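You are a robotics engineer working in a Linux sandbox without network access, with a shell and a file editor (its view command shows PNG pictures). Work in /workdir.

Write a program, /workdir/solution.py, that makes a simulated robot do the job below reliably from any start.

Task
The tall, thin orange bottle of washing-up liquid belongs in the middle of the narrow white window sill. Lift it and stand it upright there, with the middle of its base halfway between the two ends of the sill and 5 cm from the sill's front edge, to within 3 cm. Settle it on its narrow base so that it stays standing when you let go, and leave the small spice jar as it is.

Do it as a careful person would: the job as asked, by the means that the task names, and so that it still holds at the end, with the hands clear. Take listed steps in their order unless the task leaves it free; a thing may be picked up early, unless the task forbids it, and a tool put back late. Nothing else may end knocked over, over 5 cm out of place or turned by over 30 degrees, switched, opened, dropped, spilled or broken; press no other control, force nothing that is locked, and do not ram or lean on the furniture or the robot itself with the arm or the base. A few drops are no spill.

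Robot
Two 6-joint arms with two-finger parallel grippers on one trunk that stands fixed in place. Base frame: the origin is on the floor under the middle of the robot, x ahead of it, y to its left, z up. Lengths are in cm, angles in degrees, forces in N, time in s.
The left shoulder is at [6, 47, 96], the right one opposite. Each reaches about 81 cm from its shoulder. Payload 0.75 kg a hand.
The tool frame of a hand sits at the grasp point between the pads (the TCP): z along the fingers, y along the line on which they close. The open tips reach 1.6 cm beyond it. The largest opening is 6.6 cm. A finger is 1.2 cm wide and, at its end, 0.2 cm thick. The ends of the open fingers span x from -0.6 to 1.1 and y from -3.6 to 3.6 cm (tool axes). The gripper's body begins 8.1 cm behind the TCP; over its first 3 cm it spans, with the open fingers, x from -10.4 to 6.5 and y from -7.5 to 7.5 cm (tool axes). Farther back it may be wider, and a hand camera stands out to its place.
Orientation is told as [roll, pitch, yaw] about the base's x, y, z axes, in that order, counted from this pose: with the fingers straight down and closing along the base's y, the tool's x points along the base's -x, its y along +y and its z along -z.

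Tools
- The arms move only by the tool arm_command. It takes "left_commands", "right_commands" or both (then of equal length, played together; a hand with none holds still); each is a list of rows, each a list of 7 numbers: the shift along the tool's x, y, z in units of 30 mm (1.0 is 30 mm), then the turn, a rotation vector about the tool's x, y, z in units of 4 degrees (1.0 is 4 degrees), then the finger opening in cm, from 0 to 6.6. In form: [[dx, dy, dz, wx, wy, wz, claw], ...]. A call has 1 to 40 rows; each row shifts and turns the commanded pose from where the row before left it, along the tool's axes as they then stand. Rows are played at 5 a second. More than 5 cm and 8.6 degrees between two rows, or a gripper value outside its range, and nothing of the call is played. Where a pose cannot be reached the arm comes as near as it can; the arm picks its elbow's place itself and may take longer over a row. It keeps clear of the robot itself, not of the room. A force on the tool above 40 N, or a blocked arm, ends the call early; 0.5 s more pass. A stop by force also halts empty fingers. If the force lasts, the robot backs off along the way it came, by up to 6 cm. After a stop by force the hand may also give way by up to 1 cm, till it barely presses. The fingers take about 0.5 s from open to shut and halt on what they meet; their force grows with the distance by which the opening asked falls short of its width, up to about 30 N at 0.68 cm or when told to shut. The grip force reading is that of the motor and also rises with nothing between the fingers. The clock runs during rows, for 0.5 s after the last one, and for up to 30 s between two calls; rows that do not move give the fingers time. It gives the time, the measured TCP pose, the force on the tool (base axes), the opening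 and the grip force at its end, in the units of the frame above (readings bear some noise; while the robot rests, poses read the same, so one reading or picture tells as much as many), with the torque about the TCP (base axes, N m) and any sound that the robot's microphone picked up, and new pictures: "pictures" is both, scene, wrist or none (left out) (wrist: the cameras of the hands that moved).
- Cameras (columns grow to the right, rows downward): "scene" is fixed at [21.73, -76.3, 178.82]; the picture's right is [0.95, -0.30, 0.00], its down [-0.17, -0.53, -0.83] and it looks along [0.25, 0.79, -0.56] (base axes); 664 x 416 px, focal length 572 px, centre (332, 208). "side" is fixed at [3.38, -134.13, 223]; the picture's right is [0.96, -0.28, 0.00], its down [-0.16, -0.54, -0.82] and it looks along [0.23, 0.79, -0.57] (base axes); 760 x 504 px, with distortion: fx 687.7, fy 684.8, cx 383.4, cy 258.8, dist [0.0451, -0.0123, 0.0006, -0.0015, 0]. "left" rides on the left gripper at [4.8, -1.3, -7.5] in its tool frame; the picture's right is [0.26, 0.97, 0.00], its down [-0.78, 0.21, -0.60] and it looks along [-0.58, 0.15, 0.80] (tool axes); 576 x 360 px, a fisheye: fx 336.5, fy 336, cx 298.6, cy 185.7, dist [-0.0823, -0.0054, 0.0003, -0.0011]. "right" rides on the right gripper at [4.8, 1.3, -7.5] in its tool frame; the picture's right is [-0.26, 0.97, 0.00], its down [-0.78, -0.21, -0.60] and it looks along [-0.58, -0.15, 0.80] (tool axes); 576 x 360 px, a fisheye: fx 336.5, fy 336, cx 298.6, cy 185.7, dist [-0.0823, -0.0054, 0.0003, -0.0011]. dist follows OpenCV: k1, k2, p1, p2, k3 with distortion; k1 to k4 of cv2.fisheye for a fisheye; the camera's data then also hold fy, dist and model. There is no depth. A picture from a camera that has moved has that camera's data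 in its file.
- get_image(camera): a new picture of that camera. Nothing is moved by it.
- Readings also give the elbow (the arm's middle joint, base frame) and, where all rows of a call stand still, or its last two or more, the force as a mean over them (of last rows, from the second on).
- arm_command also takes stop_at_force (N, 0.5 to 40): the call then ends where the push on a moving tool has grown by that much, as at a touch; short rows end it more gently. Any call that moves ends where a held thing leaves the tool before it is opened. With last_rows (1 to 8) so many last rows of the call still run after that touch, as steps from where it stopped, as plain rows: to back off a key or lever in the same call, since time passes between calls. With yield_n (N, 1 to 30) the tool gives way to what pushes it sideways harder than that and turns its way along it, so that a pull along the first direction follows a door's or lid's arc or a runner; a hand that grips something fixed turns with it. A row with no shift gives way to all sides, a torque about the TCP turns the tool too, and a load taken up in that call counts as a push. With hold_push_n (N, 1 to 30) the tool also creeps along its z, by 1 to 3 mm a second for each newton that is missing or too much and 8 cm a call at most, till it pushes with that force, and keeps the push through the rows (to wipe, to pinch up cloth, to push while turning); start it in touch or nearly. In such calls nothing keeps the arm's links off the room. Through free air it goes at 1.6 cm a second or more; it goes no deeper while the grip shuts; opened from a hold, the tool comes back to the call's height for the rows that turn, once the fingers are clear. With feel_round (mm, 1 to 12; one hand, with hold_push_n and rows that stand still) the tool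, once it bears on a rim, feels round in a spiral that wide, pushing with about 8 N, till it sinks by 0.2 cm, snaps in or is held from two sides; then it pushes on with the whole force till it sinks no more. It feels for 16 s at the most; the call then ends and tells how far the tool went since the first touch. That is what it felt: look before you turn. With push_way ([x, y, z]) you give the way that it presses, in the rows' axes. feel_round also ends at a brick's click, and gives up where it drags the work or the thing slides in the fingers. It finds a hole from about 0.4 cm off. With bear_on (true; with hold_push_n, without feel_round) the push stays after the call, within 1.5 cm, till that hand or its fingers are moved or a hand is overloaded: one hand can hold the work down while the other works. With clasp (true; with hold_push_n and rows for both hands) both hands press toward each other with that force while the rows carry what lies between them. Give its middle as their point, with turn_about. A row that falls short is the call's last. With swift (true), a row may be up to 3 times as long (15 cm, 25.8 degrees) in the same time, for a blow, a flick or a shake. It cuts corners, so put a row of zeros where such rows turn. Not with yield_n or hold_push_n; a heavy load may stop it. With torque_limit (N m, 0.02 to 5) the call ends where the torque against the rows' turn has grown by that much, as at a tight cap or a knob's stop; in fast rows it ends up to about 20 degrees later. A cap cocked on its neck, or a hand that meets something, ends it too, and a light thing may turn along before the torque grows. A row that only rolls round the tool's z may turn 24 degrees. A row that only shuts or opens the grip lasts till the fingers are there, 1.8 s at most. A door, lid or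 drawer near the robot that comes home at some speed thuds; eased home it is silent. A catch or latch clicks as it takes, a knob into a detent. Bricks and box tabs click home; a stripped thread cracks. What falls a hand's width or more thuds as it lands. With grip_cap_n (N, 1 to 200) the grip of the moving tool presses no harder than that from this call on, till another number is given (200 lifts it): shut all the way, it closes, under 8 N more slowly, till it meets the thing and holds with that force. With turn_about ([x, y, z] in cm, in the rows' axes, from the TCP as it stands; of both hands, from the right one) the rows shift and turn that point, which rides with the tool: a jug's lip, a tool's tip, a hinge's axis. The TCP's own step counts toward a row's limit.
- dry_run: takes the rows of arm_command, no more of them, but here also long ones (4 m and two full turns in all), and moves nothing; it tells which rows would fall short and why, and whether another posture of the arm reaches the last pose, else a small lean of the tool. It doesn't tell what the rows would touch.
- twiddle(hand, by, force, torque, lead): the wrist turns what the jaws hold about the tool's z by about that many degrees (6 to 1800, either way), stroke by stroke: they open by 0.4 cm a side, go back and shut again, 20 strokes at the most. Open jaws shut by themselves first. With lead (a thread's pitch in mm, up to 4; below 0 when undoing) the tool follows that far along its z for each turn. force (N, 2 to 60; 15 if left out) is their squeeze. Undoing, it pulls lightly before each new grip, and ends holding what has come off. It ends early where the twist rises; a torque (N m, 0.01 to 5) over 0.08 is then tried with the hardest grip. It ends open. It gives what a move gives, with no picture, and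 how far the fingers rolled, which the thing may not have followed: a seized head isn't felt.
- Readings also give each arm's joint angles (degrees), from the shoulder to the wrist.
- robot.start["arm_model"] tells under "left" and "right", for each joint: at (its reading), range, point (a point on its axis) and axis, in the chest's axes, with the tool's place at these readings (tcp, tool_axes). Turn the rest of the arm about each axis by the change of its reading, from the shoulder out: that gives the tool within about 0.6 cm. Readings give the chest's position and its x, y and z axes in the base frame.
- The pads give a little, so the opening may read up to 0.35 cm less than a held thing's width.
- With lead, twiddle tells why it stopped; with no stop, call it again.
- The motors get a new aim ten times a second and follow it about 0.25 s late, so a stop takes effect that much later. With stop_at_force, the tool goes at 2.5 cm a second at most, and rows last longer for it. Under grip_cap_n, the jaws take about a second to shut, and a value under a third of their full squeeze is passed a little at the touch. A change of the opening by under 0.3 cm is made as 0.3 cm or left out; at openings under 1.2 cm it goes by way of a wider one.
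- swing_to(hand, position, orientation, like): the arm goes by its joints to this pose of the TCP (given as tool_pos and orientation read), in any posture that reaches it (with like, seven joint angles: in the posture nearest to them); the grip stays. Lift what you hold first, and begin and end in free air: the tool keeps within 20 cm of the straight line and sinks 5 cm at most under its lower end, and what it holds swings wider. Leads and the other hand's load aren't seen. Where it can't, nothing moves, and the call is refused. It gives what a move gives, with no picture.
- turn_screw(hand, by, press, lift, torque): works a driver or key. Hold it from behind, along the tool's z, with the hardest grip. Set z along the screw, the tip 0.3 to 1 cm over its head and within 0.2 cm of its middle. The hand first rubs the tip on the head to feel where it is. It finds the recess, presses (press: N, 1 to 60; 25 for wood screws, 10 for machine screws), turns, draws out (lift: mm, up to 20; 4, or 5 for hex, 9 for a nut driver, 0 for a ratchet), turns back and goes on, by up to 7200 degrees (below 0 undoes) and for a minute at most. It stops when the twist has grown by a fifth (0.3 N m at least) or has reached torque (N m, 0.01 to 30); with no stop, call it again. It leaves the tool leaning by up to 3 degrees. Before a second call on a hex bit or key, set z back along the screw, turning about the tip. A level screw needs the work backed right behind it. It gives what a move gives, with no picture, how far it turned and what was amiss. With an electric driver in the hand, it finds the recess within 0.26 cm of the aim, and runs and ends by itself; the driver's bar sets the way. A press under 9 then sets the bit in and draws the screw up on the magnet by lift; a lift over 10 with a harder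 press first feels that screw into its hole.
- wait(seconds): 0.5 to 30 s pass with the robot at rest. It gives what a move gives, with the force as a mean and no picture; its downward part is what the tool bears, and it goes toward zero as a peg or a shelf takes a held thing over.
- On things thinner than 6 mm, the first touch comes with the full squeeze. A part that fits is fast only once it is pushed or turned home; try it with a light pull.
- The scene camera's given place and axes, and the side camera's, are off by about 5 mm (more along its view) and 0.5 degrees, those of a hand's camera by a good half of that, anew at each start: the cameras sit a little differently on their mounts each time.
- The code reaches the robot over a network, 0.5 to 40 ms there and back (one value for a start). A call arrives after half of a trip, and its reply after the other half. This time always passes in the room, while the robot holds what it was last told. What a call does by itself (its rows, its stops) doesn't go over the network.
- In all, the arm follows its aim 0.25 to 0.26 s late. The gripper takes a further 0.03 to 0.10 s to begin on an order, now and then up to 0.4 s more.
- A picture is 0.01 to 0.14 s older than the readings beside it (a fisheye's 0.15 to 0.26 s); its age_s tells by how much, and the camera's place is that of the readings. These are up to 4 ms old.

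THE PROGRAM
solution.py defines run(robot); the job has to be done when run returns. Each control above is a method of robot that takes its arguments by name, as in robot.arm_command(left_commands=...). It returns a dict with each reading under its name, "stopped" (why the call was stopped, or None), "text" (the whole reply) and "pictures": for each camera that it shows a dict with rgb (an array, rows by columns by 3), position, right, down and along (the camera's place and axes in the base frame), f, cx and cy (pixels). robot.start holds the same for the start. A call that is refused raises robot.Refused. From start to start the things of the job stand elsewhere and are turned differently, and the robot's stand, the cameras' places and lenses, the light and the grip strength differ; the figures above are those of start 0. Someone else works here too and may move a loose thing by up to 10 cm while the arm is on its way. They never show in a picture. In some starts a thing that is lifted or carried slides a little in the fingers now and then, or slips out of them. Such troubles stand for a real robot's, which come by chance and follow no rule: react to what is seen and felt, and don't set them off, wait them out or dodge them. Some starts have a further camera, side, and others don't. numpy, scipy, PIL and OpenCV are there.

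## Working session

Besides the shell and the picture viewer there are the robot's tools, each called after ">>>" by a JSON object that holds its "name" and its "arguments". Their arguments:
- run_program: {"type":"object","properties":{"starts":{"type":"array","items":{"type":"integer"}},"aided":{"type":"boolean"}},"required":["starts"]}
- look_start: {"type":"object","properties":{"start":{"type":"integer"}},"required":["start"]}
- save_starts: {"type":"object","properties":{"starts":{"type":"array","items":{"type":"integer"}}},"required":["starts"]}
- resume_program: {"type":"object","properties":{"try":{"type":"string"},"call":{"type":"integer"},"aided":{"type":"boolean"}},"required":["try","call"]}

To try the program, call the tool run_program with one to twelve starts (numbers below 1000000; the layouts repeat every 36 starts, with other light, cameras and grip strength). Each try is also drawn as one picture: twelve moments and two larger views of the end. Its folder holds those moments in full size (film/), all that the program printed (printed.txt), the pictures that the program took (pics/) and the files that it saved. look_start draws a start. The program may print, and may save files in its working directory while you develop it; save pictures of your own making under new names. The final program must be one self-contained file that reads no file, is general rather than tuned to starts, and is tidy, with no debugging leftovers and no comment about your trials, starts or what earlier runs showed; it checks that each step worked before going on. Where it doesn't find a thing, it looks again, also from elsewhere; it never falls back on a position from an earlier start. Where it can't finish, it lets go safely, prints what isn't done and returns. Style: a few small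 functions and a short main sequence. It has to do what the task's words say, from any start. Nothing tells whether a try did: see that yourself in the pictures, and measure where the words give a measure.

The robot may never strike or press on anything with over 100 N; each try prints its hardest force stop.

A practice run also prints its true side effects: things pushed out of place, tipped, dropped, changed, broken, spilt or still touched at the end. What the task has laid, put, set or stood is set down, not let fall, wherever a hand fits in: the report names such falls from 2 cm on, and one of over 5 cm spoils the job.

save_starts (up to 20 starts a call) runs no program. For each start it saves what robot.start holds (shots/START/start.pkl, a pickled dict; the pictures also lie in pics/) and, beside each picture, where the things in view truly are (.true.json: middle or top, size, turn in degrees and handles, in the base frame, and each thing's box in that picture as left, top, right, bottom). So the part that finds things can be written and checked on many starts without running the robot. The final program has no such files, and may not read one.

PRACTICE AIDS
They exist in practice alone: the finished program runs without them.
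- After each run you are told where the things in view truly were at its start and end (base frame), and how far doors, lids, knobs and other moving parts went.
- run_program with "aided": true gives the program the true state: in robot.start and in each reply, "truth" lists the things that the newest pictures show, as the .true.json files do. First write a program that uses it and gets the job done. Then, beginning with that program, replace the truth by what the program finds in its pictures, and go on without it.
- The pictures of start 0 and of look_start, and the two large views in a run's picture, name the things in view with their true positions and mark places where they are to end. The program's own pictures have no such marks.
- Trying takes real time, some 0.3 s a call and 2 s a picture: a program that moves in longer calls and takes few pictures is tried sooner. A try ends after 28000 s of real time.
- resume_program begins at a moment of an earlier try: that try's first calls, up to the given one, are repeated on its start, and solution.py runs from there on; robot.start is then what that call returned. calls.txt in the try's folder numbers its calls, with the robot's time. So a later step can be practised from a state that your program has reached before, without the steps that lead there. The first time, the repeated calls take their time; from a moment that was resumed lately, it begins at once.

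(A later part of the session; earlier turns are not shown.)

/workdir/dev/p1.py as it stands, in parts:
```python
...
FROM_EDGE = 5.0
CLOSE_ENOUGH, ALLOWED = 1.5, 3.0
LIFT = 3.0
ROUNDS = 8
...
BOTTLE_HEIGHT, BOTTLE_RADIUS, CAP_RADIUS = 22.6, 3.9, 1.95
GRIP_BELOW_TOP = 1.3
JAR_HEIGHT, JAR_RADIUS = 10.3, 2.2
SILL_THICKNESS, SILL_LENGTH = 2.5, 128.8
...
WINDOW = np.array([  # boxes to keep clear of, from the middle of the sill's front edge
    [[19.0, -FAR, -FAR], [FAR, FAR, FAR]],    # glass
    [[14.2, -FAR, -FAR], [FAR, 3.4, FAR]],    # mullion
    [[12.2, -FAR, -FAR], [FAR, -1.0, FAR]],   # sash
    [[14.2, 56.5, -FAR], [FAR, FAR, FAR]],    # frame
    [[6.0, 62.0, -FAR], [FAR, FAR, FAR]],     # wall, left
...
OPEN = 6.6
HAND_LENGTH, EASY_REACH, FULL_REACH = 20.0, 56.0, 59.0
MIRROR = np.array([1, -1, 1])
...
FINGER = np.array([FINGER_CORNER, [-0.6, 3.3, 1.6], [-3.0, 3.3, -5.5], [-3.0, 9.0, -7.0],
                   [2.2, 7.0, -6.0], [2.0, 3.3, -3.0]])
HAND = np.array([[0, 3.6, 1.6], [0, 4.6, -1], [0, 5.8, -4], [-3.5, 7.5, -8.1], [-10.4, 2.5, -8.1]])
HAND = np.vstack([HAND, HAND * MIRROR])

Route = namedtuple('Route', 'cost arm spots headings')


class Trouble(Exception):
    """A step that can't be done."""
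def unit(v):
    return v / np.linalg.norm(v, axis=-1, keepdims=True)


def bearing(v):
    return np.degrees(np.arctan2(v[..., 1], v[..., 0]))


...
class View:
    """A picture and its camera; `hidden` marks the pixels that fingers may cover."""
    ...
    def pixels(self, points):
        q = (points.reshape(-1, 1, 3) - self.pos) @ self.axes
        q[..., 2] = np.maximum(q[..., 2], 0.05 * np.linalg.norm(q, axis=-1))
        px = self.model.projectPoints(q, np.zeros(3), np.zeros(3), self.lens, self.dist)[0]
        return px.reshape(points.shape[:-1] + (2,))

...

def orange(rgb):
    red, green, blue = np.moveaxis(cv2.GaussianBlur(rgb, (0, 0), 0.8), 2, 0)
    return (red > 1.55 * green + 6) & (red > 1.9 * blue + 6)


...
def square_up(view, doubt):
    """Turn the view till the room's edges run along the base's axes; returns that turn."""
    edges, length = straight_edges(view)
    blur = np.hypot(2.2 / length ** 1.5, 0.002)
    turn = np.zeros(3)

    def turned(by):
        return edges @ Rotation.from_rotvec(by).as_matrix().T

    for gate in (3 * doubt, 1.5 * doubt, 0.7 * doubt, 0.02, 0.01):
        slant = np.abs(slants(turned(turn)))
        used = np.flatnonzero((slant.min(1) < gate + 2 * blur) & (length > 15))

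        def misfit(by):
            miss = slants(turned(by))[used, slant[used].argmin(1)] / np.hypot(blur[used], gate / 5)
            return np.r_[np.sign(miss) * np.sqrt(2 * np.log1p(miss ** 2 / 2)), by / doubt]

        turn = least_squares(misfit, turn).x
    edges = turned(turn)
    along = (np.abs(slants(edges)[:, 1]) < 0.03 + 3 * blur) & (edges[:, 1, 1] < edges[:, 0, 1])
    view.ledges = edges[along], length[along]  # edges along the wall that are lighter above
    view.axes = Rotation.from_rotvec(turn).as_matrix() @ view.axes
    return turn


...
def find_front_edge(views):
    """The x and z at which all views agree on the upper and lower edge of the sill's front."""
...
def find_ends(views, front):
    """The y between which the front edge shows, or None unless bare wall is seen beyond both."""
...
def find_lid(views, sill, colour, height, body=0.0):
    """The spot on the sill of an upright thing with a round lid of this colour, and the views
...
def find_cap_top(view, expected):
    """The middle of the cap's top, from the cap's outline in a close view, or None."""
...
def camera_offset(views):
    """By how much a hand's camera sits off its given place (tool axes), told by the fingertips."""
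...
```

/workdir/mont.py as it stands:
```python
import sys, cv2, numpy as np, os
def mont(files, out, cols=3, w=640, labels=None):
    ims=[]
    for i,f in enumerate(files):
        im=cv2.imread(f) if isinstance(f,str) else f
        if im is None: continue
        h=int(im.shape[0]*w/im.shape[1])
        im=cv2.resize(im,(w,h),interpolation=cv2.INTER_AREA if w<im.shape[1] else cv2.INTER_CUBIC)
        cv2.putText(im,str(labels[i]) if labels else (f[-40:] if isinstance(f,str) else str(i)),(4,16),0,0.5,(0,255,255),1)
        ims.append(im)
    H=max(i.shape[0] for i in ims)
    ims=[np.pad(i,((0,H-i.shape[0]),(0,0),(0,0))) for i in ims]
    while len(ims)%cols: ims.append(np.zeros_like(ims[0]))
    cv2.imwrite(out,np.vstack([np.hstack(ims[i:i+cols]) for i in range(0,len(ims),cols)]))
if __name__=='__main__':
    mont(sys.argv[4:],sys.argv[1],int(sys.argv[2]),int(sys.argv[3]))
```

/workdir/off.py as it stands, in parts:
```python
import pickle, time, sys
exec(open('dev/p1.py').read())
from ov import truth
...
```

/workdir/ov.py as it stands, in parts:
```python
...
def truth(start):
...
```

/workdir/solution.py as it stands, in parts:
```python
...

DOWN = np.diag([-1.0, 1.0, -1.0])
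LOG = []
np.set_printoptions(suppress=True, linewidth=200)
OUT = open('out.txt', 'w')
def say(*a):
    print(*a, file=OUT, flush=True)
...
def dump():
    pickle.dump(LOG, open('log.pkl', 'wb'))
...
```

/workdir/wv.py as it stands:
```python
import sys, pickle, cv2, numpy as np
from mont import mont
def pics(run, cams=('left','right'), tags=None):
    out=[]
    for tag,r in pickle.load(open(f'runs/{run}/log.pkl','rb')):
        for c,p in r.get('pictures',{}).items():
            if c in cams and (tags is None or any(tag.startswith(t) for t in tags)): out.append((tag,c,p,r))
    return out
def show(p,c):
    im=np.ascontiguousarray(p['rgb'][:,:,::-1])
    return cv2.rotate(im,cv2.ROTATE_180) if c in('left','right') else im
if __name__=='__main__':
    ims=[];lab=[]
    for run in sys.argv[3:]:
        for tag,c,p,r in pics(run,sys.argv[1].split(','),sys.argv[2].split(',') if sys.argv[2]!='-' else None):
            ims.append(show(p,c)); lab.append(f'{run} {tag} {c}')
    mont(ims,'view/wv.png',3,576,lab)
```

```bash
cd /workdir && python3 - <<'EOF'
s=open('dev/p1.py').read()
s=s.replace('''Route = namedtuple('Route', 'cost arm spots headings')
''','''DOWN = np.diag([-1.0, 1.0, -1.0])
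HIGH, MIDDLE, LOW = (70, 129), (52, 121), (45, 112)  # dip and height of a drawn-in hand

Route = namedtuple('Route', 'cost arm spots')
''')
s=s.replace('''def orange(rgb):''','''class HandView(View):
    """A picture from a hand whose camera sits `offset` (tool axes) off its given place."""

    def __init__(self, picture, tcp, tool, offset):
        super().__init__(picture)
        self.picture, self.tcp, self.tool = picture, tcp, tool
        self.pos = self.pos + tool @ offset
        for finger in (FINGER, FINGER * MIRROR):
            points = tcp + np.linspace(finger[:, None], finger[None], 8).reshape(-1, 3) @ tool.T
            cv2.fillConvexPoly(self.hidden, cv2.convexHull(self.pixels(points).astype(np.int32)), 1)
        self.hidden = cv2.dilate(self.hidden, np.ones((13, 13)))


def orange(rgb):''')
s=s.replace('''    view.axes = Rotation.from_rotvec(turn).as_matrix() @ view.axes
    return turn
''','''    view.turn = turn
    view.axes = Rotation.from_rotvec(turn).as_matrix() @ view.axes
    return view
''').replace("axes; returns that turn.","axes.")
open('dev/p1.py','w').write(s)
EOF
cat > dev/p2.py <<'EOF'


# ---------------------------------------------------------------- moving

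def hand_axes(heading, dip=0.0):
    """The tool's axes for a hand that points this way and this far below the level."""
    return Rotation.from_euler('xyz', [0, dip - 90, heading], degrees=True).as_matrix() @ DOWN


class Arm:
    """One arm: `aim` and `aim_tool` are its commanded pose, `tcp` and `tool` the measured one."""

    def __init__(self, robot, side):
        self.robot, self.side = robot, side
        self.outward = 1 if side == 'left' else -1
        self.shoulder = np.add(robot.start['arm_model'][side]['point'][1], robot.start['chest position'])
        self.offset = np.zeros(3)
        self.read(robot.start)
        self.aim, self.aim_tool, self.claw = self.tcp, self.tool, OPEN

    def read(self, reply):
        turn = Rotation.from_euler('xyz', reply[self.side + '_orientation'], degrees=True)
        self.tcp, self.tool = np.array(reply[self.side + '_tool_pos']), turn.as_matrix() @ DOWN
        self.width = reply[self.side + '_width']

    def play(self, steps, **options):
        rows = [[*map(float, step), self.claw] for step in steps]
        reply = self.robot.arm_command(**{self.side + '_commands': rows}, **options)
        self.read(reply)
        if reply['stopped']:
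            self.aim, self.aim_tool = self.tcp, self.tool
            raise Trouble(f'the {self.side} arm was stopped: {reply["stopped"]}')
        return reply

    def move(self, tcp, tool=None, pace=2.5):
        """Command this pose, `pace` cm a row, with the wrist going straight."""
        tool = self.aim_tool if tool is None else tool
        turn = Rotation.from_matrix(self.aim_tool.T @ tool).as_rotvec()
        wrist = self.aim - HAND_LENGTH * self.aim_tool[:, 2]
        way = tcp - HAND_LENGTH * tool[:, 2] - wrist
        count = int((np.linalg.norm(way) + HAND_LENGTH * np.linalg.norm(turn)) / pace) + 1
        steps = []
        for row in range(1, count + 1):
            axes = self.aim_tool @ Rotation.from_rotvec(turn / count).as_matrix()
            place = wrist + way * row / count + HAND_LENGTH * axes[:, 2]
            steps.append([*(place - self.aim) @ self.aim_tool / 3, *np.degrees(turn) / count / 4])
            self.aim, self.aim_tool = place, axes
        for first in range(0, count, 40):
            self.play(steps[first:first + 40])

    def grip(self, claw, rows=4):
        self.claw = claw
        self.play(np.zeros((rows, 6)))

    def look(self):
        picture = self.play(np.zeros((1, 6)), pictures='wrist')['pictures'][self.side]
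        return HandView(picture, self.tcp, self.tool, self.offset)

    def draw_in(self, perch, heading=None):
        """Bring the wrist in over the shoulder, then turn to the heading."""
        dip, height = perch
        now = bearing(self.aim - HAND_LENGTH * self.aim_tool[:, 2] - self.shoulder)
        heading = now if heading is None else heading
        for way in np.linspace(now, heading, int(abs(heading - now) / 50) + 2):
            tool = hand_axes(way, dip)
            out = 5 * hand_axes(way)[:, 2] + HAND_LENGTH * tool[:, 2]
            tcp = np.r_[(self.shoulder + out)[:2], height]
            if np.linalg.norm(tcp - self.aim) > 0.1:
                self.move(tcp, tool)

    def look_from(self, perch, heading):
        self.draw_in(perch, heading)
        return self.look()


# ---------------------------------------------------------------- finding

def fixed_views(robot):
    cameras = [name for name in ('scene', 'side') if name in robot.start['pictures']]
    return [square_up(View(robot.get_image(camera=name)['pictures'][name]), 0.012) for name in cameras]


def survey(robot, arms):
    """The middle of the sill's front edge. The first pictures also gauge the hands' cameras."""
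    views = []
    for arm in arms:
        arm.move(arm.aim - [6, 0, 0])
        first = [arm.look_from(HIGH, heading) for heading in (-45, 0, 45)]
        arm.offset = camera_offset(first)
        views += [square_up(HandView(v.picture, v.tcp, v.tool, arm.offset), 0.05) for v in first]
    for perch, headings in ((LOW, (45, 0, -45)), (MIDDLE, (-60, -20, 20, 60)), (LOW, (60, 20, -20, -60))):
        views += [square_up(arm.look_from(perch, heading), 0.05) for arm in arms for heading in headings]
        front = find_front_edge(views + fixed_views(robot))
        ends = find_ends(views, front)
        if ends and abs(ends[1] - ends[0] - SILL_LENGTH) < 3.5:
            return np.array([front[0], np.mean(ends), front[2]])
    raise Trouble('the window sill was not found')


def locate(robot, arms, sill, near):
    """Where the bottle and the jar (None if unseen) stand. The hands look toward `near` first."""
    for perch, shift in ((MIDDLE, 0), (LOW, 20), (MIDDLE, -20), (LOW, 40), (MIDDLE, -40)):
        headings = [bearing(near + [0, shift, 0] - arm.shoulder) - 7 * arm.outward for arm in arms]
        views = [square_up(arm.look_from(perch, heading), 0.05) for arm, heading in zip(arms, headings)]
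        views += fixed_views(robot)
        bottle, seen = find_lid(views, sill, orange, BOTTLE_HEIGHT, body=8)
        sights = unit(np.array([bottle + [0, 0, BOTTLE_HEIGHT] - view.pos for view in seen]).reshape(-1, 3))
        if len(seen) > 1 and (sights @ sights.T).min() < 0.95:
            jar, seen = find_lid(views, sill, yellow, JAR_HEIGHT)
            return bottle, jar if seen else None
    raise Trouble('the bottle was not found standing on the sill')


# ---------------------------------------------------------------- planning

def best_heading(arm, sill, spot):
    """The cost and the heading of the easiest hold on a bottle at this spot.

    The hand is bent aside from the forearm, as a straight wrist can't turn it every way."""
    tcp = spot + [0, 0, BOTTLE_HEIGHT - GRIP_BELOW_TOP + LIFT]
    choices = []
    for bend in range(12, 48, 2):
        heading = bearing(tcp - arm.shoulder) + bend * arm.outward
        tool = hand_axes(heading)
        reach = np.linalg.norm(tcp - HAND_LENGTH * tool[:, 2] - arm.shoulder)
        points = (tcp + HAND @ tool.T - sill)[:, None]
        room = np.linalg.norm(points - points.clip(WINDOW[:, 0], WINDOW[:, 1]), axis=2).min()
        cost = ((bend - 24) / 30) ** 2 + max(reach - EASY_REACH, 0) ** 2 + max(3 - room, 0) ** 2
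        choices.append((cost if reach < FULL_REACH and room > 0.3 else np.inf, heading))
    return min(choices)


def plan(arms, sill, bottle, jar, goal):
    """The easiest route: out from the back of the sill, then along it to the goal, or to a spot
    between the arms from where the other one can go on."""
    between = np.array([goal[0], np.mean([arm.shoulder[1] for arm in arms]), goal[2]])
    routes = []
    for (arm, other), end, share in product((arms, arms[::-1]), (goal, between), (0, 0.2, 0.4)):
        corner = np.array([min(bottle[0], goal[0] + 2), bottle[1] + share * (end - bottle)[1], goal[2]])
        spots = [bottle]
        for stop in (corner, end):
            count = int(np.ceil((np.linalg.norm(stop - spots[-1]) - 0.01) / 5))
            spots += list(np.linspace(spots[-1], stop, count + 1)[1:])
        cost = share + max(best_heading(arm, sill, spot)[0] for spot in spots)
        if end is between:
            cost += 2 + max(best_heading(other, sill, spot)[0] for spot in (between, goal))
        if jar is not None:
            gap = np.linalg.norm(np.linspace(spots[:-1], spots[1:], 5) - jar, axis=-1).min()
            cost += max(BOTTLE_RADIUS + JAR_RADIUS + 2 - gap, 0) ** 2
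        routes.append(Route(cost, arm, spots))
    route = min(routes, key=lambda route: route.cost)
    if route.cost == np.inf:
        raise Trouble('the bottle or its place is out of reach')
    return route


# ---------------------------------------------------------------- handling

def grasp(arm, sill, bottle):
    """Go for the cap in short steps, looking at it after each, and shut the fingers on it."""
    tool = hand_axes(best_heading(arm, sill, bottle)[1])
    ahead = tool[:, 2] + [0, 0, 0.1]
    top = bottle + [0, 0, BOTTLE_HEIGHT]
    far = max((bottle[0] - sill[0] + 4) / ahead[0], 10)
    start = top - [0, 0, GRIP_BELOW_TOP] - far * ahead
    arm.draw_in(MIDDLE, bearing(start - HAND_LENGTH * tool[:, 2] - arm.shoulder))
    arm.move(start, tool)
    for gap in [*np.arange(5, far - 2, 5)[::-1], 2, -0.3, None]:
        seen = find_cap_top(arm.look(), top)
        if seen is None or np.linalg.norm(seen - top) > 2 + 0.1 * np.linalg.norm(top - arm.tcp):
            raise Trouble('the bottle is no longer where it was')
        top = seen
        if gap is not None:
            arm.move(arm.aim + top - [0, 0, GRIP_BELOW_TOP] - gap * ahead - arm.tcp, pace=1)
    arm.grip(0.0)
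    if not holds(arm):
        raise Trouble('the fingers missed the cap')


def holds(arm):
    return arm.claw == 0 and abs(arm.width - 2 * CAP_RADIUS) < 1.2


def carry(arm, sill, spots):
    """Lift the bottle and take it along the spots, checking the hold at each."""
    shift, height = arm.aim - spots[0], arm.tcp[2] + LIFT
    for spot in [spots[0], *spots]:
        tcp = np.r_[(spot + shift)[:2], arm.aim[2] + height - arm.tcp[2]]
        arm.move(tcp, hand_axes(best_heading(arm, sill, spot)[1]), pace=1)
        arm.look()
        if not holds(arm):
            raise Trouble('the bottle slipped out of the fingers')


def set_down(arm):
    """Lower the hand till it no longer follows its aim, because the sill bears the bottle."""
    heights = [arm.tcp[2]]
    while len(heights) < 6 or heights[-6] - heights[-1] > 0.3:
        arm.move(arm.aim - [0, 0, 0.5], pace=0.3)
        heights.append(arm.tcp[2])


def let_go(arm, sill):
    """Set down what the hand holds, open it slowly, and draw it back the way it points."""
    if holds(arm):
        set_down(arm)
        arm.look()
        for claw in (arm.width - 0.3, arm.width + 0.3, arm.width + 1.2):
            arm.grip(claw, rows=2)
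    arm.grip(OPEN)
    arm.look()
    back = np.clip((arm.aim[0] - sill[0] + 4) / arm.aim_tool[0, 2], 0, 25)
    arm.move(arm.aim - back * arm.aim_tool[:, 2] + [0, 0, 1], pace=1)
    arm.draw_in(MIDDLE)


def run(robot):
    arms = [Arm(robot, 'left'), Arm(robot, 'right')]
    try:
        sill = survey(robot, arms)
        goal = sill + [FROM_EDGE, 0, 0]
        near, lifted = goal + [0, 20, 0], False
        for _ in range(ROUNDS):
            bottle, jar = locate(robot, arms, sill, near)
            miss = np.linalg.norm(bottle - goal)
            if lifted and miss < CLOSE_ENOUGH:
                print(f'Done: the bottle stands {miss:.1f} cm from its place.')
                return
            _, arm, spots = plan(arms, sill, bottle, jar, goal)
            try:
                grasp(arm, sill, bottle)
                lifted = True
                carry(arm, sill, spots)
            except Trouble as why:
                print(f'Starting over: {why}.')
            near = arm.tcp
            let_go(arm, sill)
        raise Trouble('the bottle is still not in its place')
    except (Trouble, robot.Refused) as why:
        print(f'Not done: {why}.')
EOF
cat > dev/tail.py <<'EOF'


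# ---- development wrapper
import pickle as _pickle, sys as _sys
_LOG, _OUT = [], open('out.txt', 'w')
np.set_printoptions(suppress=True, precision=2, linewidth=220)
def _say(*a): print(*a, file=_OUT, flush=True)
def _stack():
    f, names = _sys._getframe(2), []
    while f is not None and f.f_code.co_name != '_main':
        n = f.f_code.co_name
        if n[0] not in '<_' and n not in ('play', 'run', 'inner'): names.append(n)
        f = f.f_back
    return '.'.join(names[::-1])
class _Proxy:
    def __init__(s, r): s._r = r; s.start = r.start; s.Refused = r.Refused
    def __getattr__(s, n):
        def inner(**k):
            r = getattr(s._r, n)(**k); tag = _stack(); _LOG.append((tag, r))
            t = [(x['centre'], x['yaw'], x['tilt']) for x in r.get('truth', []) if x['name'].startswith('wash')] if r.get('pictures') else ''
            if n == 'arm_command':
                side = 'left' if 'left_commands' in k else 'right'; a = _sys._getframe(1).f_locals['self']
                if not tag.startswith(('survey', 'locate')) or r['stopped']:
                    _say(len(_LOG) - 1, tag, side[0], 't', r['clock'], 'tcp', np.array(r[side + '_tool_pos']).round(1), 'err', (r[side + '_tool_pos'] - a.aim).round(1), 'F', round(np.linalg.norm(r[side + '_force'])), 'w', r[side + '_width'], round(r[side + '_gripper_force']), 'q', np.delete(r[side + '_joint angles'], 2).round().astype(int), r['stopped'] or '', t)
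            elif t: _say(len(_LOG) - 1, tag, n, t)
            return r
        return inner
def _watch(name, show):
    f = globals()[name]
    def inner(*a, **k):
        r = f(*a, **k); _say('  >>', name, show(r, a)); return r
    globals()[name] = inner
_watch('camera_offset', lambda r, a: r)
_watch('find_front_edge', lambda r, a: r)
_watch('find_ends', lambda r, a: r and (np.array(r), round(r[1] - r[0], 1)))
_watch('survey', lambda r, a: r)
_watch('find_lid', lambda r, a: (r[0], len(r[1])))
_watch('locate', lambda r, a: r)
_watch('plan', lambda r, a: (round(r.cost, 2), r.arm.side, np.array(r.spots)[:, :2].round(1).tolist()))
_watch('find_cap_top', lambda r, a: None if r is None else (r, 'in tool', (r - a[0].tcp) @ a[0].tool))
_run = run
def _main(robot): _run(robot)
def run(robot):
    _LOG.append(('start', robot.start))
    try: _main(_Proxy(robot))
    finally: _pickle.dump(_LOG, open('log.pkl', 'wb'))
EOF
cat > mk.sh <<'EOF'
cd /workdir; cat dev/p1.py dev/p2.py > dev/final.py
if [ "$1" = final ]; then cp dev/final.py solution.py; else cat dev/final.py dev/tail.py > solution.py; fi
python3 -m py_compile solution.py && wc -l solution.py
EOF
sh mk.sh
cat > plantest.py <<'EOF'
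import pickle,types,time
exec(open('dev/final.py').read())
from ov import truth
np.set_printoptions(suppress=True, precision=1, linewidth=220)
for s in range(36):
    st=pickle.load(open(f'shots/{s}/start.pkl','rb')); rb=types.SimpleNamespace(start=st)
    arms=[Arm(rb,'left'),Arm(rb,'right')]
    S,B,yaw,J=truth(s); sill=S-[6,0,0]; goal=sill+[5,0,0]; B[2]=J[2]=103
    out=[];t=time.time()
    for k in range(3):
        r=plan(arms,sill,B,J,goal)
        hs=[best_heading(r.arm,sill,p) for p in (r.spots[0],r.spots[-1])]
        out.append(f'{r.arm.side} {r.cost:.1f} {B[:2]}->{r.spots[-1][:2]} n={len(r.spots)} head {hs[0][1]:.0f} ({hs[0][0]:.1f}) {hs[1][1]:.0f} ({hs[1][0]:.1f})')
        B=r.spots[-1]
        if np.linalg.norm(B-goal)<0.1: break
    print(s,' | '.join(out),f'{time.time()-t:.1f}s')
EOF
python3 plantest.py
```

```text
568 solution.pyTraceback (most recent call last):
  File "/workdir/plantest.py", line 11, in <module>
    r=plan(arms,sill,B,J,goal)
  File "<string>", line 430, in plan
ValueError: operands could not be broadcast together with shapes (5,0) (3,) 
```

```bash
cd /workdir && python3 - <<'EOF'
s=open('dev/p2.py').read()
s=s.replace('''        for stop in (corner, end):
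            count = int(np.ceil((np.linalg.norm(stop - spots[-1]) - 0.01) / 5))
''','''        for stop in (corner, end) if np.linalg.norm(corner - bottle) > 0.5 else (end,):
            count = int(np.linalg.norm(stop - spots[-1]) / 5) + 1
''')
open('dev/p2.py','w').write(s)
EOF
sh mk.sh; python3 plantest.py
```

```text
568 solution.py
0 left 4.8 [58.4 21.5]->[54. -0.] n=7 head -2 (0.0) -32 (1.4) | right 1.4 [54. -0.]->[ 54. -25.] n=6 head 32 (1.4) 1 (0.0) 0.1s
1 left 2.0 [42.2 11. ]->[39. -0.] n=5 head -21 (0.0) -31 (0.0) | right 0.0 [39. -0.]->[ 39. -15.] n=4 head 31 (0.0) 20 (0.0) 0.1s
2 right 0.0 [37.5 -3.4]->[ 39. -15.] n=4 head 30 (0.0) 20 (0.0) 0.0s
3 right 0.0 [ 39.3 -14.4]->[ 39. -10.] n=2 head 20 (0.0) 24 (0.0) 0.1s
4 left 0.2 [41.7 32.7]->[ 39. -10.] n=11 head 2 (0.0) -48 (0.2) 0.2s
5 left 2.0 [42.3 43.6]->[44.  0.] n=10 head 19 (0.0) -27 (0.0) | right 0.0 [44.  0.]->[ 44. -10.] n=4 head 27 (0.0) 20 (0.0) 0.3s
6 left 0.2 [45.5 16.1]->[ 39. -10.] n=8 head -14 (0.0) -46 (0.2) 0.2s
7 left 2.0 [47.1 23.4]->[44. -0.] n=7 head -6 (0.0) -27 (0.0) | right 0.0 [44. -0.]->[ 44. -10.] n=3 head 27 (0.0) 20 (0.0) 0.2s
8 left 4.9 [57.5 17.8]->[54. -0.] n=6 head -6 (0.0) -32 (1.4) | right 1.4 [54. -0.]->[54. -5.] n=2 head 32 (1.4) 17 (0.0) 0.1s
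9 right 0.0 [44.3  1. ]->[ 39. -10.] n=5 head 27 (0.0) 24 (0.0) 0.0s
10 left 0.0 [44.2 11.2]->[44. -5.] n=5 head -19 (0.0) -32 (0.0) 0.1s
11 left 0.2 [42.8 10.1]->[ 39. -10.] n=7 head -21 (0.0) -48 (0.2) 0.1s
12 left 2.0 [39.2 11.7]->[39.  0.] n=4 head -23 (0.0) -31 (0.0) | right 0.0 [39.  0.]->[ 39. -20.] n=6 head 31 (0.0) 15 (0.0) 0.1s
13 left 0.2 [42.1 10. ]->[ 39. -10.] n=7 head -22 (0.0) -46 (0.2) 0.1s
14 left 2.0 [42.4 13.4]->[44.  0.] n=4 head -19 (0.0) -27 (0.0) | right 0.0 [44.  0.]->[ 44. -15.] n=5 head 27 (0.0) 16 (0.0) 0.1s
15 left 0.0 [46.3  6.2]->[44. -5.] n=4 head -21 (0.0) -32 (0.0) 0.0s
16 left 2.0 [49.3 31.3]->[44.  0.] n=9 head 4 (0.0) -27 (0.0) | right 0.0 [44.  0.]->[ 44. -10.] n=4 head 27 (0.0) 20 (0.0) 0.2s
17 left 2.0 [40.  26.1]->[39. -0.] n=7 head -8 (0.0) -31 (0.0) | right 0.0 [39. -0.]->[ 39. -15.] n=4 head 31 (0.0) 20 (0.0) 0.1s
18 right 0.0 [42.8 -0.7]->[44. -5.] n=2 head 28 (0.0) 24 (0.0) 0.0s
19 left 2.0 [39.7 13.8]->[39.  0.] n=4 head -21 (0.0) -31 (0.0) | right 0.0 [39.  0.]->[ 39. -15.] n=5 head 31 (0.0) 20 (0.0) 0.1s
20 left 0.0 [48.2  6.6]->[44. -5.] n=5 head -20 (0.0) -32 (0.0) 0.0s
21 left 0.2 [45.7 -4.4]->[ 39. -10.] n=4 head -34 (0.0) -48 (0.2) 0.0s
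22 right 0.0 [37.8 -1.5]->[ 39. -10.] n=3 head 31 (0.0) 24 (0.0) 0.0s
23 left 0.0 [48.2  7.4]->[44. -5.] n=5 head -19 (0.0) -32 (0.0) 0.1s
24 left 2.0 [48.5  8.7]->[49.  0.] n=3 head -18 (0.0) -24 (0.0) | right 0.0 [49.  0.]->[ 49. -20.] n=6 head 24 (0.0) 8 (0.0) 0.1s
25 left 0.0 [43.9  7.3]->[44. -5.] n=4 head -22 (0.0) -32 (0.0) 0.0s
26 right 0.0 [40.5 -0.9]->[ 39. -15.] n=4 head 29 (0.0) 20 (0.0) 0.0s
27 left 2.0 [48.3 17.6]->[44. -0.] n=6 head -11 (0.0) -27 (0.0) | right 0.0 [44. -0.]->[ 44. -15.] n=4 head 27 (0.0) 16 (0.0) 0.1s
28 right 2.8 [49.7 -4.1]->[ 44. -10.] n=4 head 8 (2.8) 20 (0.0) 0.0s
29 left 2.0 [42.7 14.5]->[44. -0.] n=4 head -18 (0.0) -27 (0.0) | right 0.0 [44. -0.]->[ 44. -10.] n=3 head 27 (0.0) 20 (0.0) 0.1s
30 right 0.0 [44.   5.8]->[ 44. -15.] n=6 head 36 (0.0) 16 (0.0) 0.1s
31 left 0.0 [42.5 19.9]->[39. -5.] n=7 head -13 (0.0) -34 (0.0) 0.1s
32 right 0.0 [42.4 -4. ]->[ 44. -10.] n=3 head 26 (0.0) 20 (0.0) 0.0s
33 left 2.0 [45.4 11.3]->[44.  0.] n=4 head -18 (0.0) -27 (0.0) | right 0.0 [44.  0.]->[ 44. -25.] n=7 head 27 (0.0) 6 (0.0) 0.1s
34 left 0.2 [40.2 12.2]->[ 39. -10.] n=6 head -22 (0.0) -48 (0.2) 0.1s
35 left 0.2 [40.  13.7]->[ 39. -10.] n=6 head -20 (0.0) -48 (0.2) 0.1s
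```

>>> {"name": "run_program", "arguments": {"starts": [2,0,21], "aided": true}}

```text
start 2: the program ran to its end; ended at 92 s after 68 calls; force stops 0; side effects: none; picture: runs/007_start2/film.png
truly, at the start (base frame, cm): washing-up liquid middle [37.5, -3.4, 114.1], turned 164.0 degrees; fourth window sill top [40.0, -15.0, 103.0], turned -90.0 degrees; lid middle [38.0, 22.4, 112.4], turned 90.0 degrees; spice jar middle [38.0, 22.4, 108.0], turned 90.0 degrees; second window handle middle [42.9, -19.4, 142.7], turned to 0.0 degrees (shut 0.0, open 90.0)
truly, at the end (base frame, cm): washing-up liquid middle [37.5, -3.4, 114.1], turned 164.0 degrees; fourth window sill top [40.0, -15.0, 103.0], turned -90.0 degrees; lid middle [38.0, 22.4, 112.4], turned 90.0 degrees; spice jar middle [38.0, 22.4, 108.0], turned 90.0 degrees; lid middle [37.5, -3.4, 124.4], turned 165.0 degrees
truly, parts that move: second window handle turns from 0 (shut) to 90 (open) degrees: 0 at the start, 0 to 0 on the way, 0 at the end
Not done: the window sill was not found.

start 0: the program ran to its end; ended at 92 s after 68 calls; force stops 0; side effects: none; picture: runs/007_start0/film.png
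truly, at the start (base frame, cm): washing-up liquid middle [58.4, 21.5, 114.1], turned -11.0 degrees; fourth window sill top [55.0, -25.0, 103.0], turned -90.0 degrees; lid middle [53.0, 32.9, 112.4], turned 90.0 degrees; spice jar middle [53.0, 32.9, 108.0], turned 90.0 degrees; lid middle [58.4, 21.5, 124.4], turned -11.0 degrees; second window handle middle [57.9, -29.4, 142.7], turned to 0.0 degrees (shut 0.0, open 90.0)
truly, at the end (base frame, cm): washing-up liquid middle [58.4, 21.5, 114.1], turned -11.0 degrees; fourth window sill top [55.0, -25.0, 103.0], turned -90.0 degrees; lid middle [53.0, 32.9, 112.4], turned 90.0 degrees; spice jar middle [53.0, 32.9, 108.0], turned 90.0 degrees
truly, parts that move: second window handle turns from 0 (shut) to 90 (open) degrees: 0 at the start, 0 to 0 on the way, 0 at the end
Not done: the window sill was not found.

start 21: the program ran to its end; ended at 187 s after 132 calls; force stops 0; side effects: none; picture: runs/007_start21/film.png
truly, at the start (base frame, cm): washing-up liquid middle [45.7, -4.4, 114.1], turned 74.0 degrees; fourth window sill top [40.0, -10.0, 103.0], turned -90.0 degrees; lid middle [38.0, 27.6, 112.4], turned 90.0 degrees; spice jar middle [38.0, 27.6, 108.0], turned 90.0 degrees; second window handle middle [42.9, -14.4, 142.7], turned to 0.0 degrees (shut 0.0, open 90.0)
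truly, at the end (base frame, cm): washing-up liquid middle [45.7, -4.4, 114.1], turned 74.0 degrees; fourth window sill top [40.0, -10.0, 103.0], turned -90.0 degrees; lid middle [38.0, 27.6, 112.4], turned 90.0 degrees; spice jar middle [38.0, 27.6, 108.0], turned 90.0 degrees; second window handle middle [42.9, -14.4, 142.7], turned to 0.0 degrees (shut 0.0, open 90.0); lid middle [45.7, -4.4, 124.4], turned 74.0 degrees
truly, parts that move: second window handle turns from 0 (shut) to 90 (open) degrees: 0 at the start, 0 to 0 on the way, 0 at the end
Starting over: the bottle is no longer where it was.
Starting over: the bottle is no longer where it was.
Starting over: the bottle is no longer where it was.
Starting over: the bottle is no longer where it was.
Starting over: the bottle is no longer where it was.
Starting over: the bottle is no longer where it was.
Starting over: the bottle is no longer where it was.
Starting over: the bottle is no longer where it was.
Not done: the bottle is still not in its place.
```

```bash
cd /workdir && for s in 2 0; do grep '>>' runs/007_start$s/out.txt; echo; done; head -30 runs/007_start21/out.txt | cut -c1-220
```

```text
  >> camera_offset [-0.16 -0.08  0.07]
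  >> camera_offset [-0.24  0.09  0.11]
  >> find_front_edge [ 34.    0.  102.8]
  >> find_ends None
  >> find_front_edge [ 34.    0.  102.8]
  >> find_ends (array([-79.4, 150. ]), np.float64(229.4))
  >> find_front_edge [ 34.    0.  102.8]
  >> find_ends (array([-79.4, 150. ]), np.float64(229.4))

  >> camera_offset [ 0.08  0.05 -0.39]
  >> camera_offset [-0.27 -0.22  0.2 ]
  >> find_front_edge [ 49.6    0.   102.35]
  >> find_ends (array([-89.8, 150. ]), np.float64(239.8))
  >> find_front_edge [ 49.75   0.   102.35]
  >> find_ends (array([-90., 150.]), np.float64(240.0))
  >> find_front_edge [ 49.6   0.  102.5]
  >> find_ends (array([-89.8, 150. ]), np.float64(239.8))

  >> camera_offset [-0.24 -0.25 -0.07]
  >> camera_offset [-0.38 -0.34  0.32]
29 survey.fixed_views get_image [([45.7, -4.4, 114.1], 74.0, 0)]
30 survey.fixed_views get_image [([45.7, -4.4, 114.1], 74.0, 0)]
  >> find_front_edge [ 34.15   0.   102.8 ]
  >> find_ends (array([-74.6,  55. ]), np.float64(129.6))
  >> survey [ 34.15  -9.8  102.8 ]
39 locate.fixed_views get_image [([45.7, -4.4, 114.1], 74.0, 0)]
40 locate.fixed_views get_image [([45.7, -4.4, 114.1], 74.0, 0)]
  >> find_lid (array([ 46.52,  -4.46, 102.8 ]), 3)
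  >> find_lid (array([ 38.32,  27.74, 102.8 ]), 3)
  >> locate (array([ 46.52,  -4.46, 102.8 ]), array([ 38.32,  27.74, 102.8 ]))
  >> plan (np.float64(0.25), 'left', [[46.5, -4.5], [43.8, -4.5], [41.1, -4.5], [40.1, -7.1], [39.1, -9.8]])
41 grasp.draw_in.move l t 58.5 tcp [ 11.5  30.9 121.1] err [-0.3  0.2  0.1] F 5 w 6.6 0 q [ 74 -52 106  -3  87   3]  
42 grasp.move l t 63.0 tcp [ 29.8   9.  121.5] err [-0.4 -0.2 -0.5] F 11 w 6.6 0 q [  71  -17  116 -104   32  106]  
43 grasp.look l t 63.7 tcp [ 29.8   9.  121.6] err [-0.3 -0.2 -0.4] F 10 w 6.6 0 q [  71  -17  116 -104   32  107]  [([45.7, -4.4, 114.1], 74.0, 0)]
  >> find_cap_top (array([ 47.81,  -8.47, 128.06]), 'in tool', array([-6.58, -1.65, 25.  ]))
44 let_go.grip l t 65.0 tcp [ 29.8   9.  121.6] err [-0.3 -0.2 -0.3] F 9 w 6.6 0 q [  71  -17  116 -104   32  107]  
45 let_go.look l t 65.8 tcp [ 29.8   9.  121.6] err [-0.3 -0.2 -0.3] F 8 w 6.6 0 q [  71  -17  116 -104   32  107]  [([45.7, -4.4, 114.1], 74.0, 0)]
46 let_go.move l t 66.7 tcp [ 30.    9.  122.2] err [-0.2 -0.2 -0.8] F 10 w 6.6 0 q [  71  -17  115 -102   32  103]  
47 let_go.draw_in.move l t 71.0 tcp [ 11.9  30.4 120.6] err [ 0.1 -0.3 -0.4] F 9 w 6.6 0 q [ 73 -50 106  -2  87   2]  
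52 locate.fixed_views get_image [([45.7, -4.4, 114.1], 74.0, 0)]
53 locate.fixed_views get_image [([45.7, -4.4, 114.1], 74.0, 0)]
  >> find_lid (array([ 46.27,  -4.56, 102.8 ]), 3)
  >> find_lid (array([ 38.25,  27.75, 102.8 ]), 3)
  >> locate (array([ 46.27,  -4.56, 102.8 ]), array([ 38.25,  27.75, 102.8 ]))
  >> plan (np.float64(0.24), 'left', [[46.3, -4.6], [43.7, -4.6], [41.1, -4.6], [40.1, -7.2], [39.1, -9.8]])
54 grasp.draw_in.move l t 76.2 tcp [ 11.7  30.5 120.7] err [-0.  -0.1 -0.3] F 6 w 6.6 0 q [ 74 -51 106  -3  87   3]  
55 grasp.move l t 80.5 tcp [ 29.8   8.9 121.5] err [-0.4 -0.  -0.5] F 12 w 6.6 0 q [  71  -17  116 -103   32  105]  
56 grasp.look l t 81.2 tcp [ 29.9   8.9 121.6] err [-0.3 -0.1 -0.4] F 12 w 6.6 0 q [  71  -17  116 -104   32  106]  [([45.7, -4.4, 114.1], 74.0, 0)]
```

```bash
cd /workdir && cat > a1.py <<'EOF'
import pickle, sys
exec(open('dev/final.py').read())
from ov import truth
from mont import mont
np.set_printoptions(suppress=True, precision=2, linewidth=200)
def load(run):
    log=pickle.load(open(f'runs/{run}/log.pkl','rb')); out=[]
    for i,(tag,r) in enumerate(log):
        for c,p in r.get('pictures',{}).items():
            out.append((i,tag,c,p,r))
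    return out
def hv(c,p,r,off=np.zeros(3)):
    return HandView(p,np.array(r[c+'_tool_pos']),Rotation.from_euler('xyz',r[c+'_orientation'],degrees=True).as_matrix()@DOWN,off)
def offsets(P):
    return {s:camera_offset([hv(c,p,r) for i,t,c,p,r in P if c==s and t.startswith('survey')][:3]) for s in ('left','right')}
def up(v):
    im=np.ascontiguousarray(v.rgb.clip(0,255).astype(np.uint8)[...,::-1])
    return im
if __name__=='__main__':
    P=load('007_start21'); off=offsets(P); ims=[];lab=[]
    for i,t,c,p,r in P:
        if c in off and (i in (37,38,43) or t.startswith('survey')):
            v=square_up(hv(c,p,r,off[c]),0.05)
            print(i,t,c,np.degrees(v.turn@v.tool), r[c+'_joint angles'])
            if i==43: print(find_cap_top(v,np.array([46.5,-4.5,125.4])))
            if c=='left' or i in (37,38,43): ims.append(cv2.rotate(up(v),cv2.ROTATE_180)); lab.append(f'{i} {t} {c}')
    mont(ims,'view/ov.png',3,520,lab)
EOF
python3 a1.py
```

```text
4 survey.look_from.look left [ 2.3  -0.25  0.28] [49.9, -36.7, 0.0, 73.3, -2.8, 123.4, 2.9]
6 survey.look_from.look left [ 2.18 -0.95  0.56] [-0.4, -37.0, 0.0, 73.3, 0.1, 123.4, -0.4]
8 survey.look_from.look left [ 2.55 -0.77  0.54] [-48.7, -37.0, 0.0, 73.3, 2.2, 123.8, -2.9]
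12 survey.look_from.look right [ 3.42  0.03 -0.16] [-47.2, -36.4, 0.0, 73.0, 1.4, 123.5, -1.3]
14 survey.look_from.look right [ 3.35  0.1  -0.28] [-0.1, -36.8, 0.0, 73.2, 0.0, 123.2, 0.0]
16 survey.look_from.look right [ 4.04 -0.21 -0.15] [49.0, -37.1, 0.0, 73.2, -2.4, 123.7, 2.5]
18 survey.look_from.look left [ 1.98 -0.62 -2.47] [-48.4, -59.9, 0.0, 130.2, 3.0, 65.5, -3.2]
20 survey.look_from.look left [ 2.18 -1.4  -2.16] [-1.9, -61.0, 0.0, 130.8, 1.7, 65.1, -2.0]
22 survey.look_from.look left [ 1.81 -0.39 -2.63] [45.9, -61.2, 0.0, 130.8, -1.1, 65.4, 1.0]
24 survey.look_from.look right [ 3.67  0.1  -4.31] [46.3, -60.0, 0.0, 130.5, -1.2, 65.2, 0.8]
26 survey.look_from.look right [ 3.46 -0.11 -4.3 ] [0.5, -61.0, 0.0, 130.8, -0.3, 65.3, 0.1]
28 survey.look_from.look right [ 3.06 -0.08 -4.06] [-46.1, -60.9, 0.0, 130.9, 1.3, 64.8, -1.4]
38 locate.look_from.look right [ 3.9   0.43 -2.58] [70.3, -51.4, 0.0, 106.1, -2.5, 87.5, 2.5]
43 grasp.look left [ 2.22  1.71 -3.06] [71.1, -17.1, 0.0, 116.2, -104.4, 31.9, 106.7]
[ 47.63  -9.31 127.14]
```

View /workdir/view/ov.png

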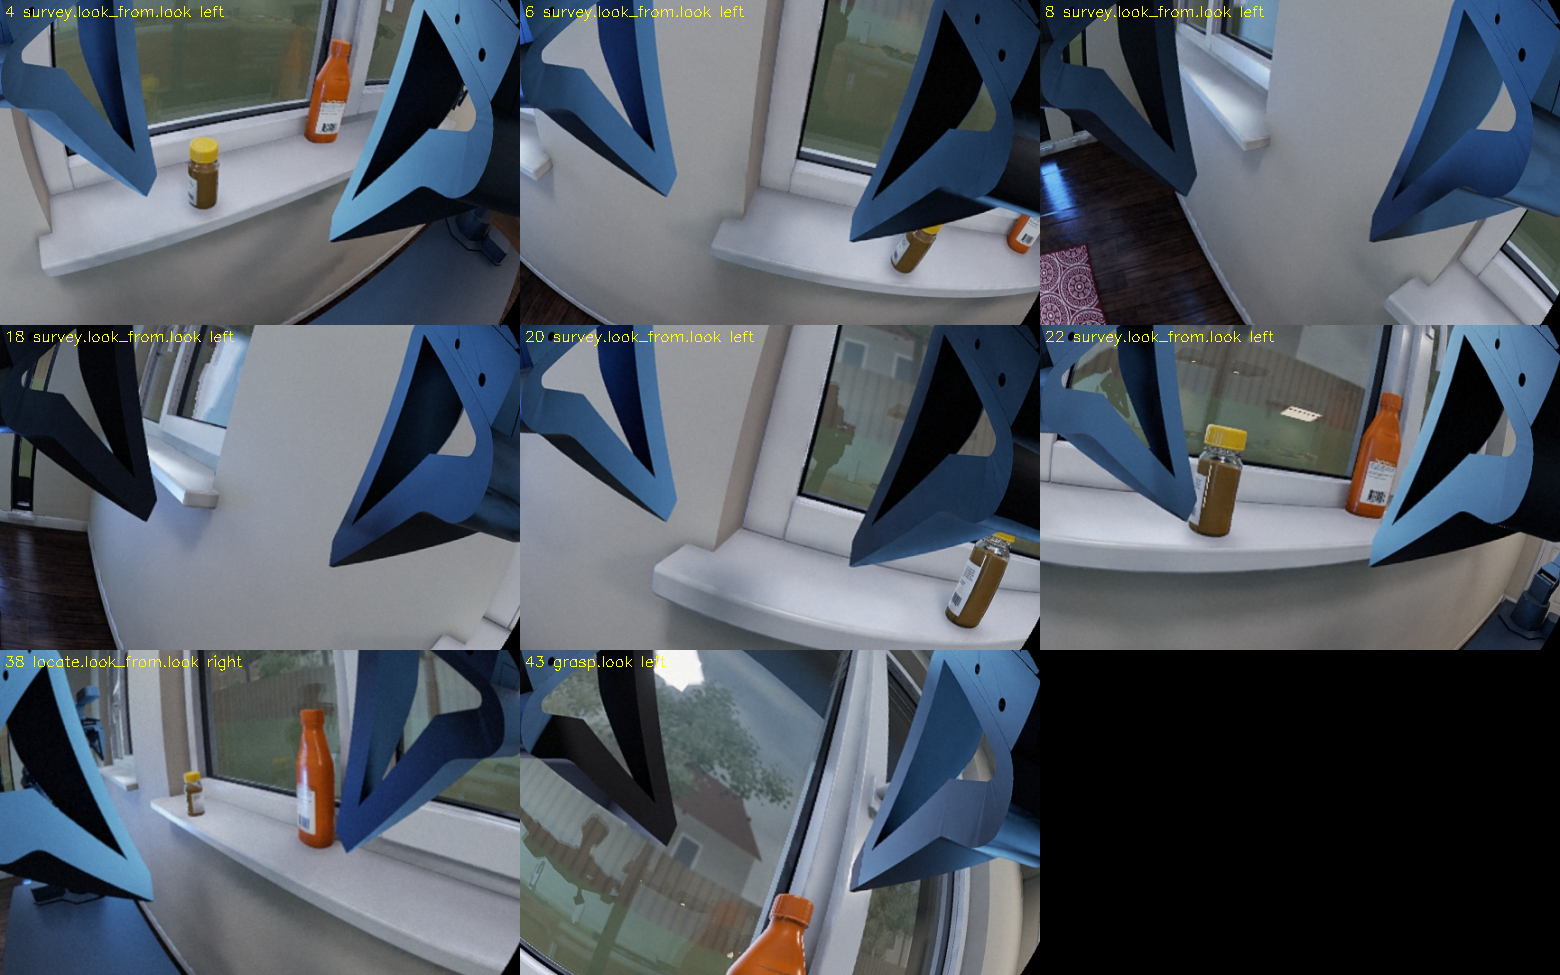

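```bash
cd /workdir && cat > a2.py <<'EOF'
from a1 import *
P=load('007_start21'); off=offsets(P); ims=[];lab=[]
S,B,yaw,J=truth(21); top=np.r_[B[:2],125.6]
for i,t,c,p,r in P:
    if t.startswith('grasp') and i<60:
        for sq in (0,1):
            v=hv(c,p,r,off[c])
            if sq: square_up(v,0.05); print('turn',np.degrees(v.turn))
            im=up(v); m=orange(v.rgb); k=3
            im=cv2.resize(im,None,fx=k,fy=k,interpolation=cv2.INTER_CUBIC)
            cs=cv2.findContours(cv2.resize(m.astype(np.uint8),None,fx=k,fy=k,interpolation=cv2.INTER_NEAREST),0,1)[0]
            cv2.drawContours(im,cs,-1,(255,255,0),1)
            a=np.linspace(0,2*np.pi,40)
            for h in (0,2.4):
                ring=top+np.c_[2*np.cos(a),2*np.sin(a),0*a-h]
                cv2.polylines(im,[((v.pixels(ring)+.5)*k).astype(np.int32)],True,(0,255,0),1)
            print(i,sq,v.pos,find_cap_top(v,top),'true dist',np.linalg.norm((top-v.pos)[:2]),'bearing',bearing(top-v.pos), 'seen',np.linalg.norm((find_cap_top(v,top)-v.pos)[:2]),bearing(find_cap_top(v,top)-v.pos))
            ims.append(cv2.rotate(im[:500,500:1200],cv2.ROTATE_180)); lab.append(f'{i} {sq}')
mont(ims,'view/ov.png',2,700,lab)
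EOF
python3 a2.py
```

```text
43 0 [ 23.08  12.7  116.97] [ 47.81  -8.47 128.06] true dist 28.352487669892177 bearing -37.08887992273563 seen 32.54649107049646 -40.56847330409352
turn [-1.23  3.3  -2.2 ]
43 1 [ 23.08  12.7  116.97] [ 47.63  -9.31 127.14] true dist 28.352487669892177 bearing -37.08887992273563 seen 32.96542556622167 -41.879607764889634
56 0 [ 23.13  12.6  117.01] [ 47.95  -8.59 128.11] true dist 28.251074053162185 bearing -36.98504727133488 seen 32.628424987101674 -40.48574062807563
turn [-1.13  3.42 -1.03]
56 1 [ 23.13  12.6  117.01] [ 48.09  -8.82 127.07] true dist 28.251074053162185 bearing -36.98504727133488 seen 32.89003293320149 -40.63113986217698
```

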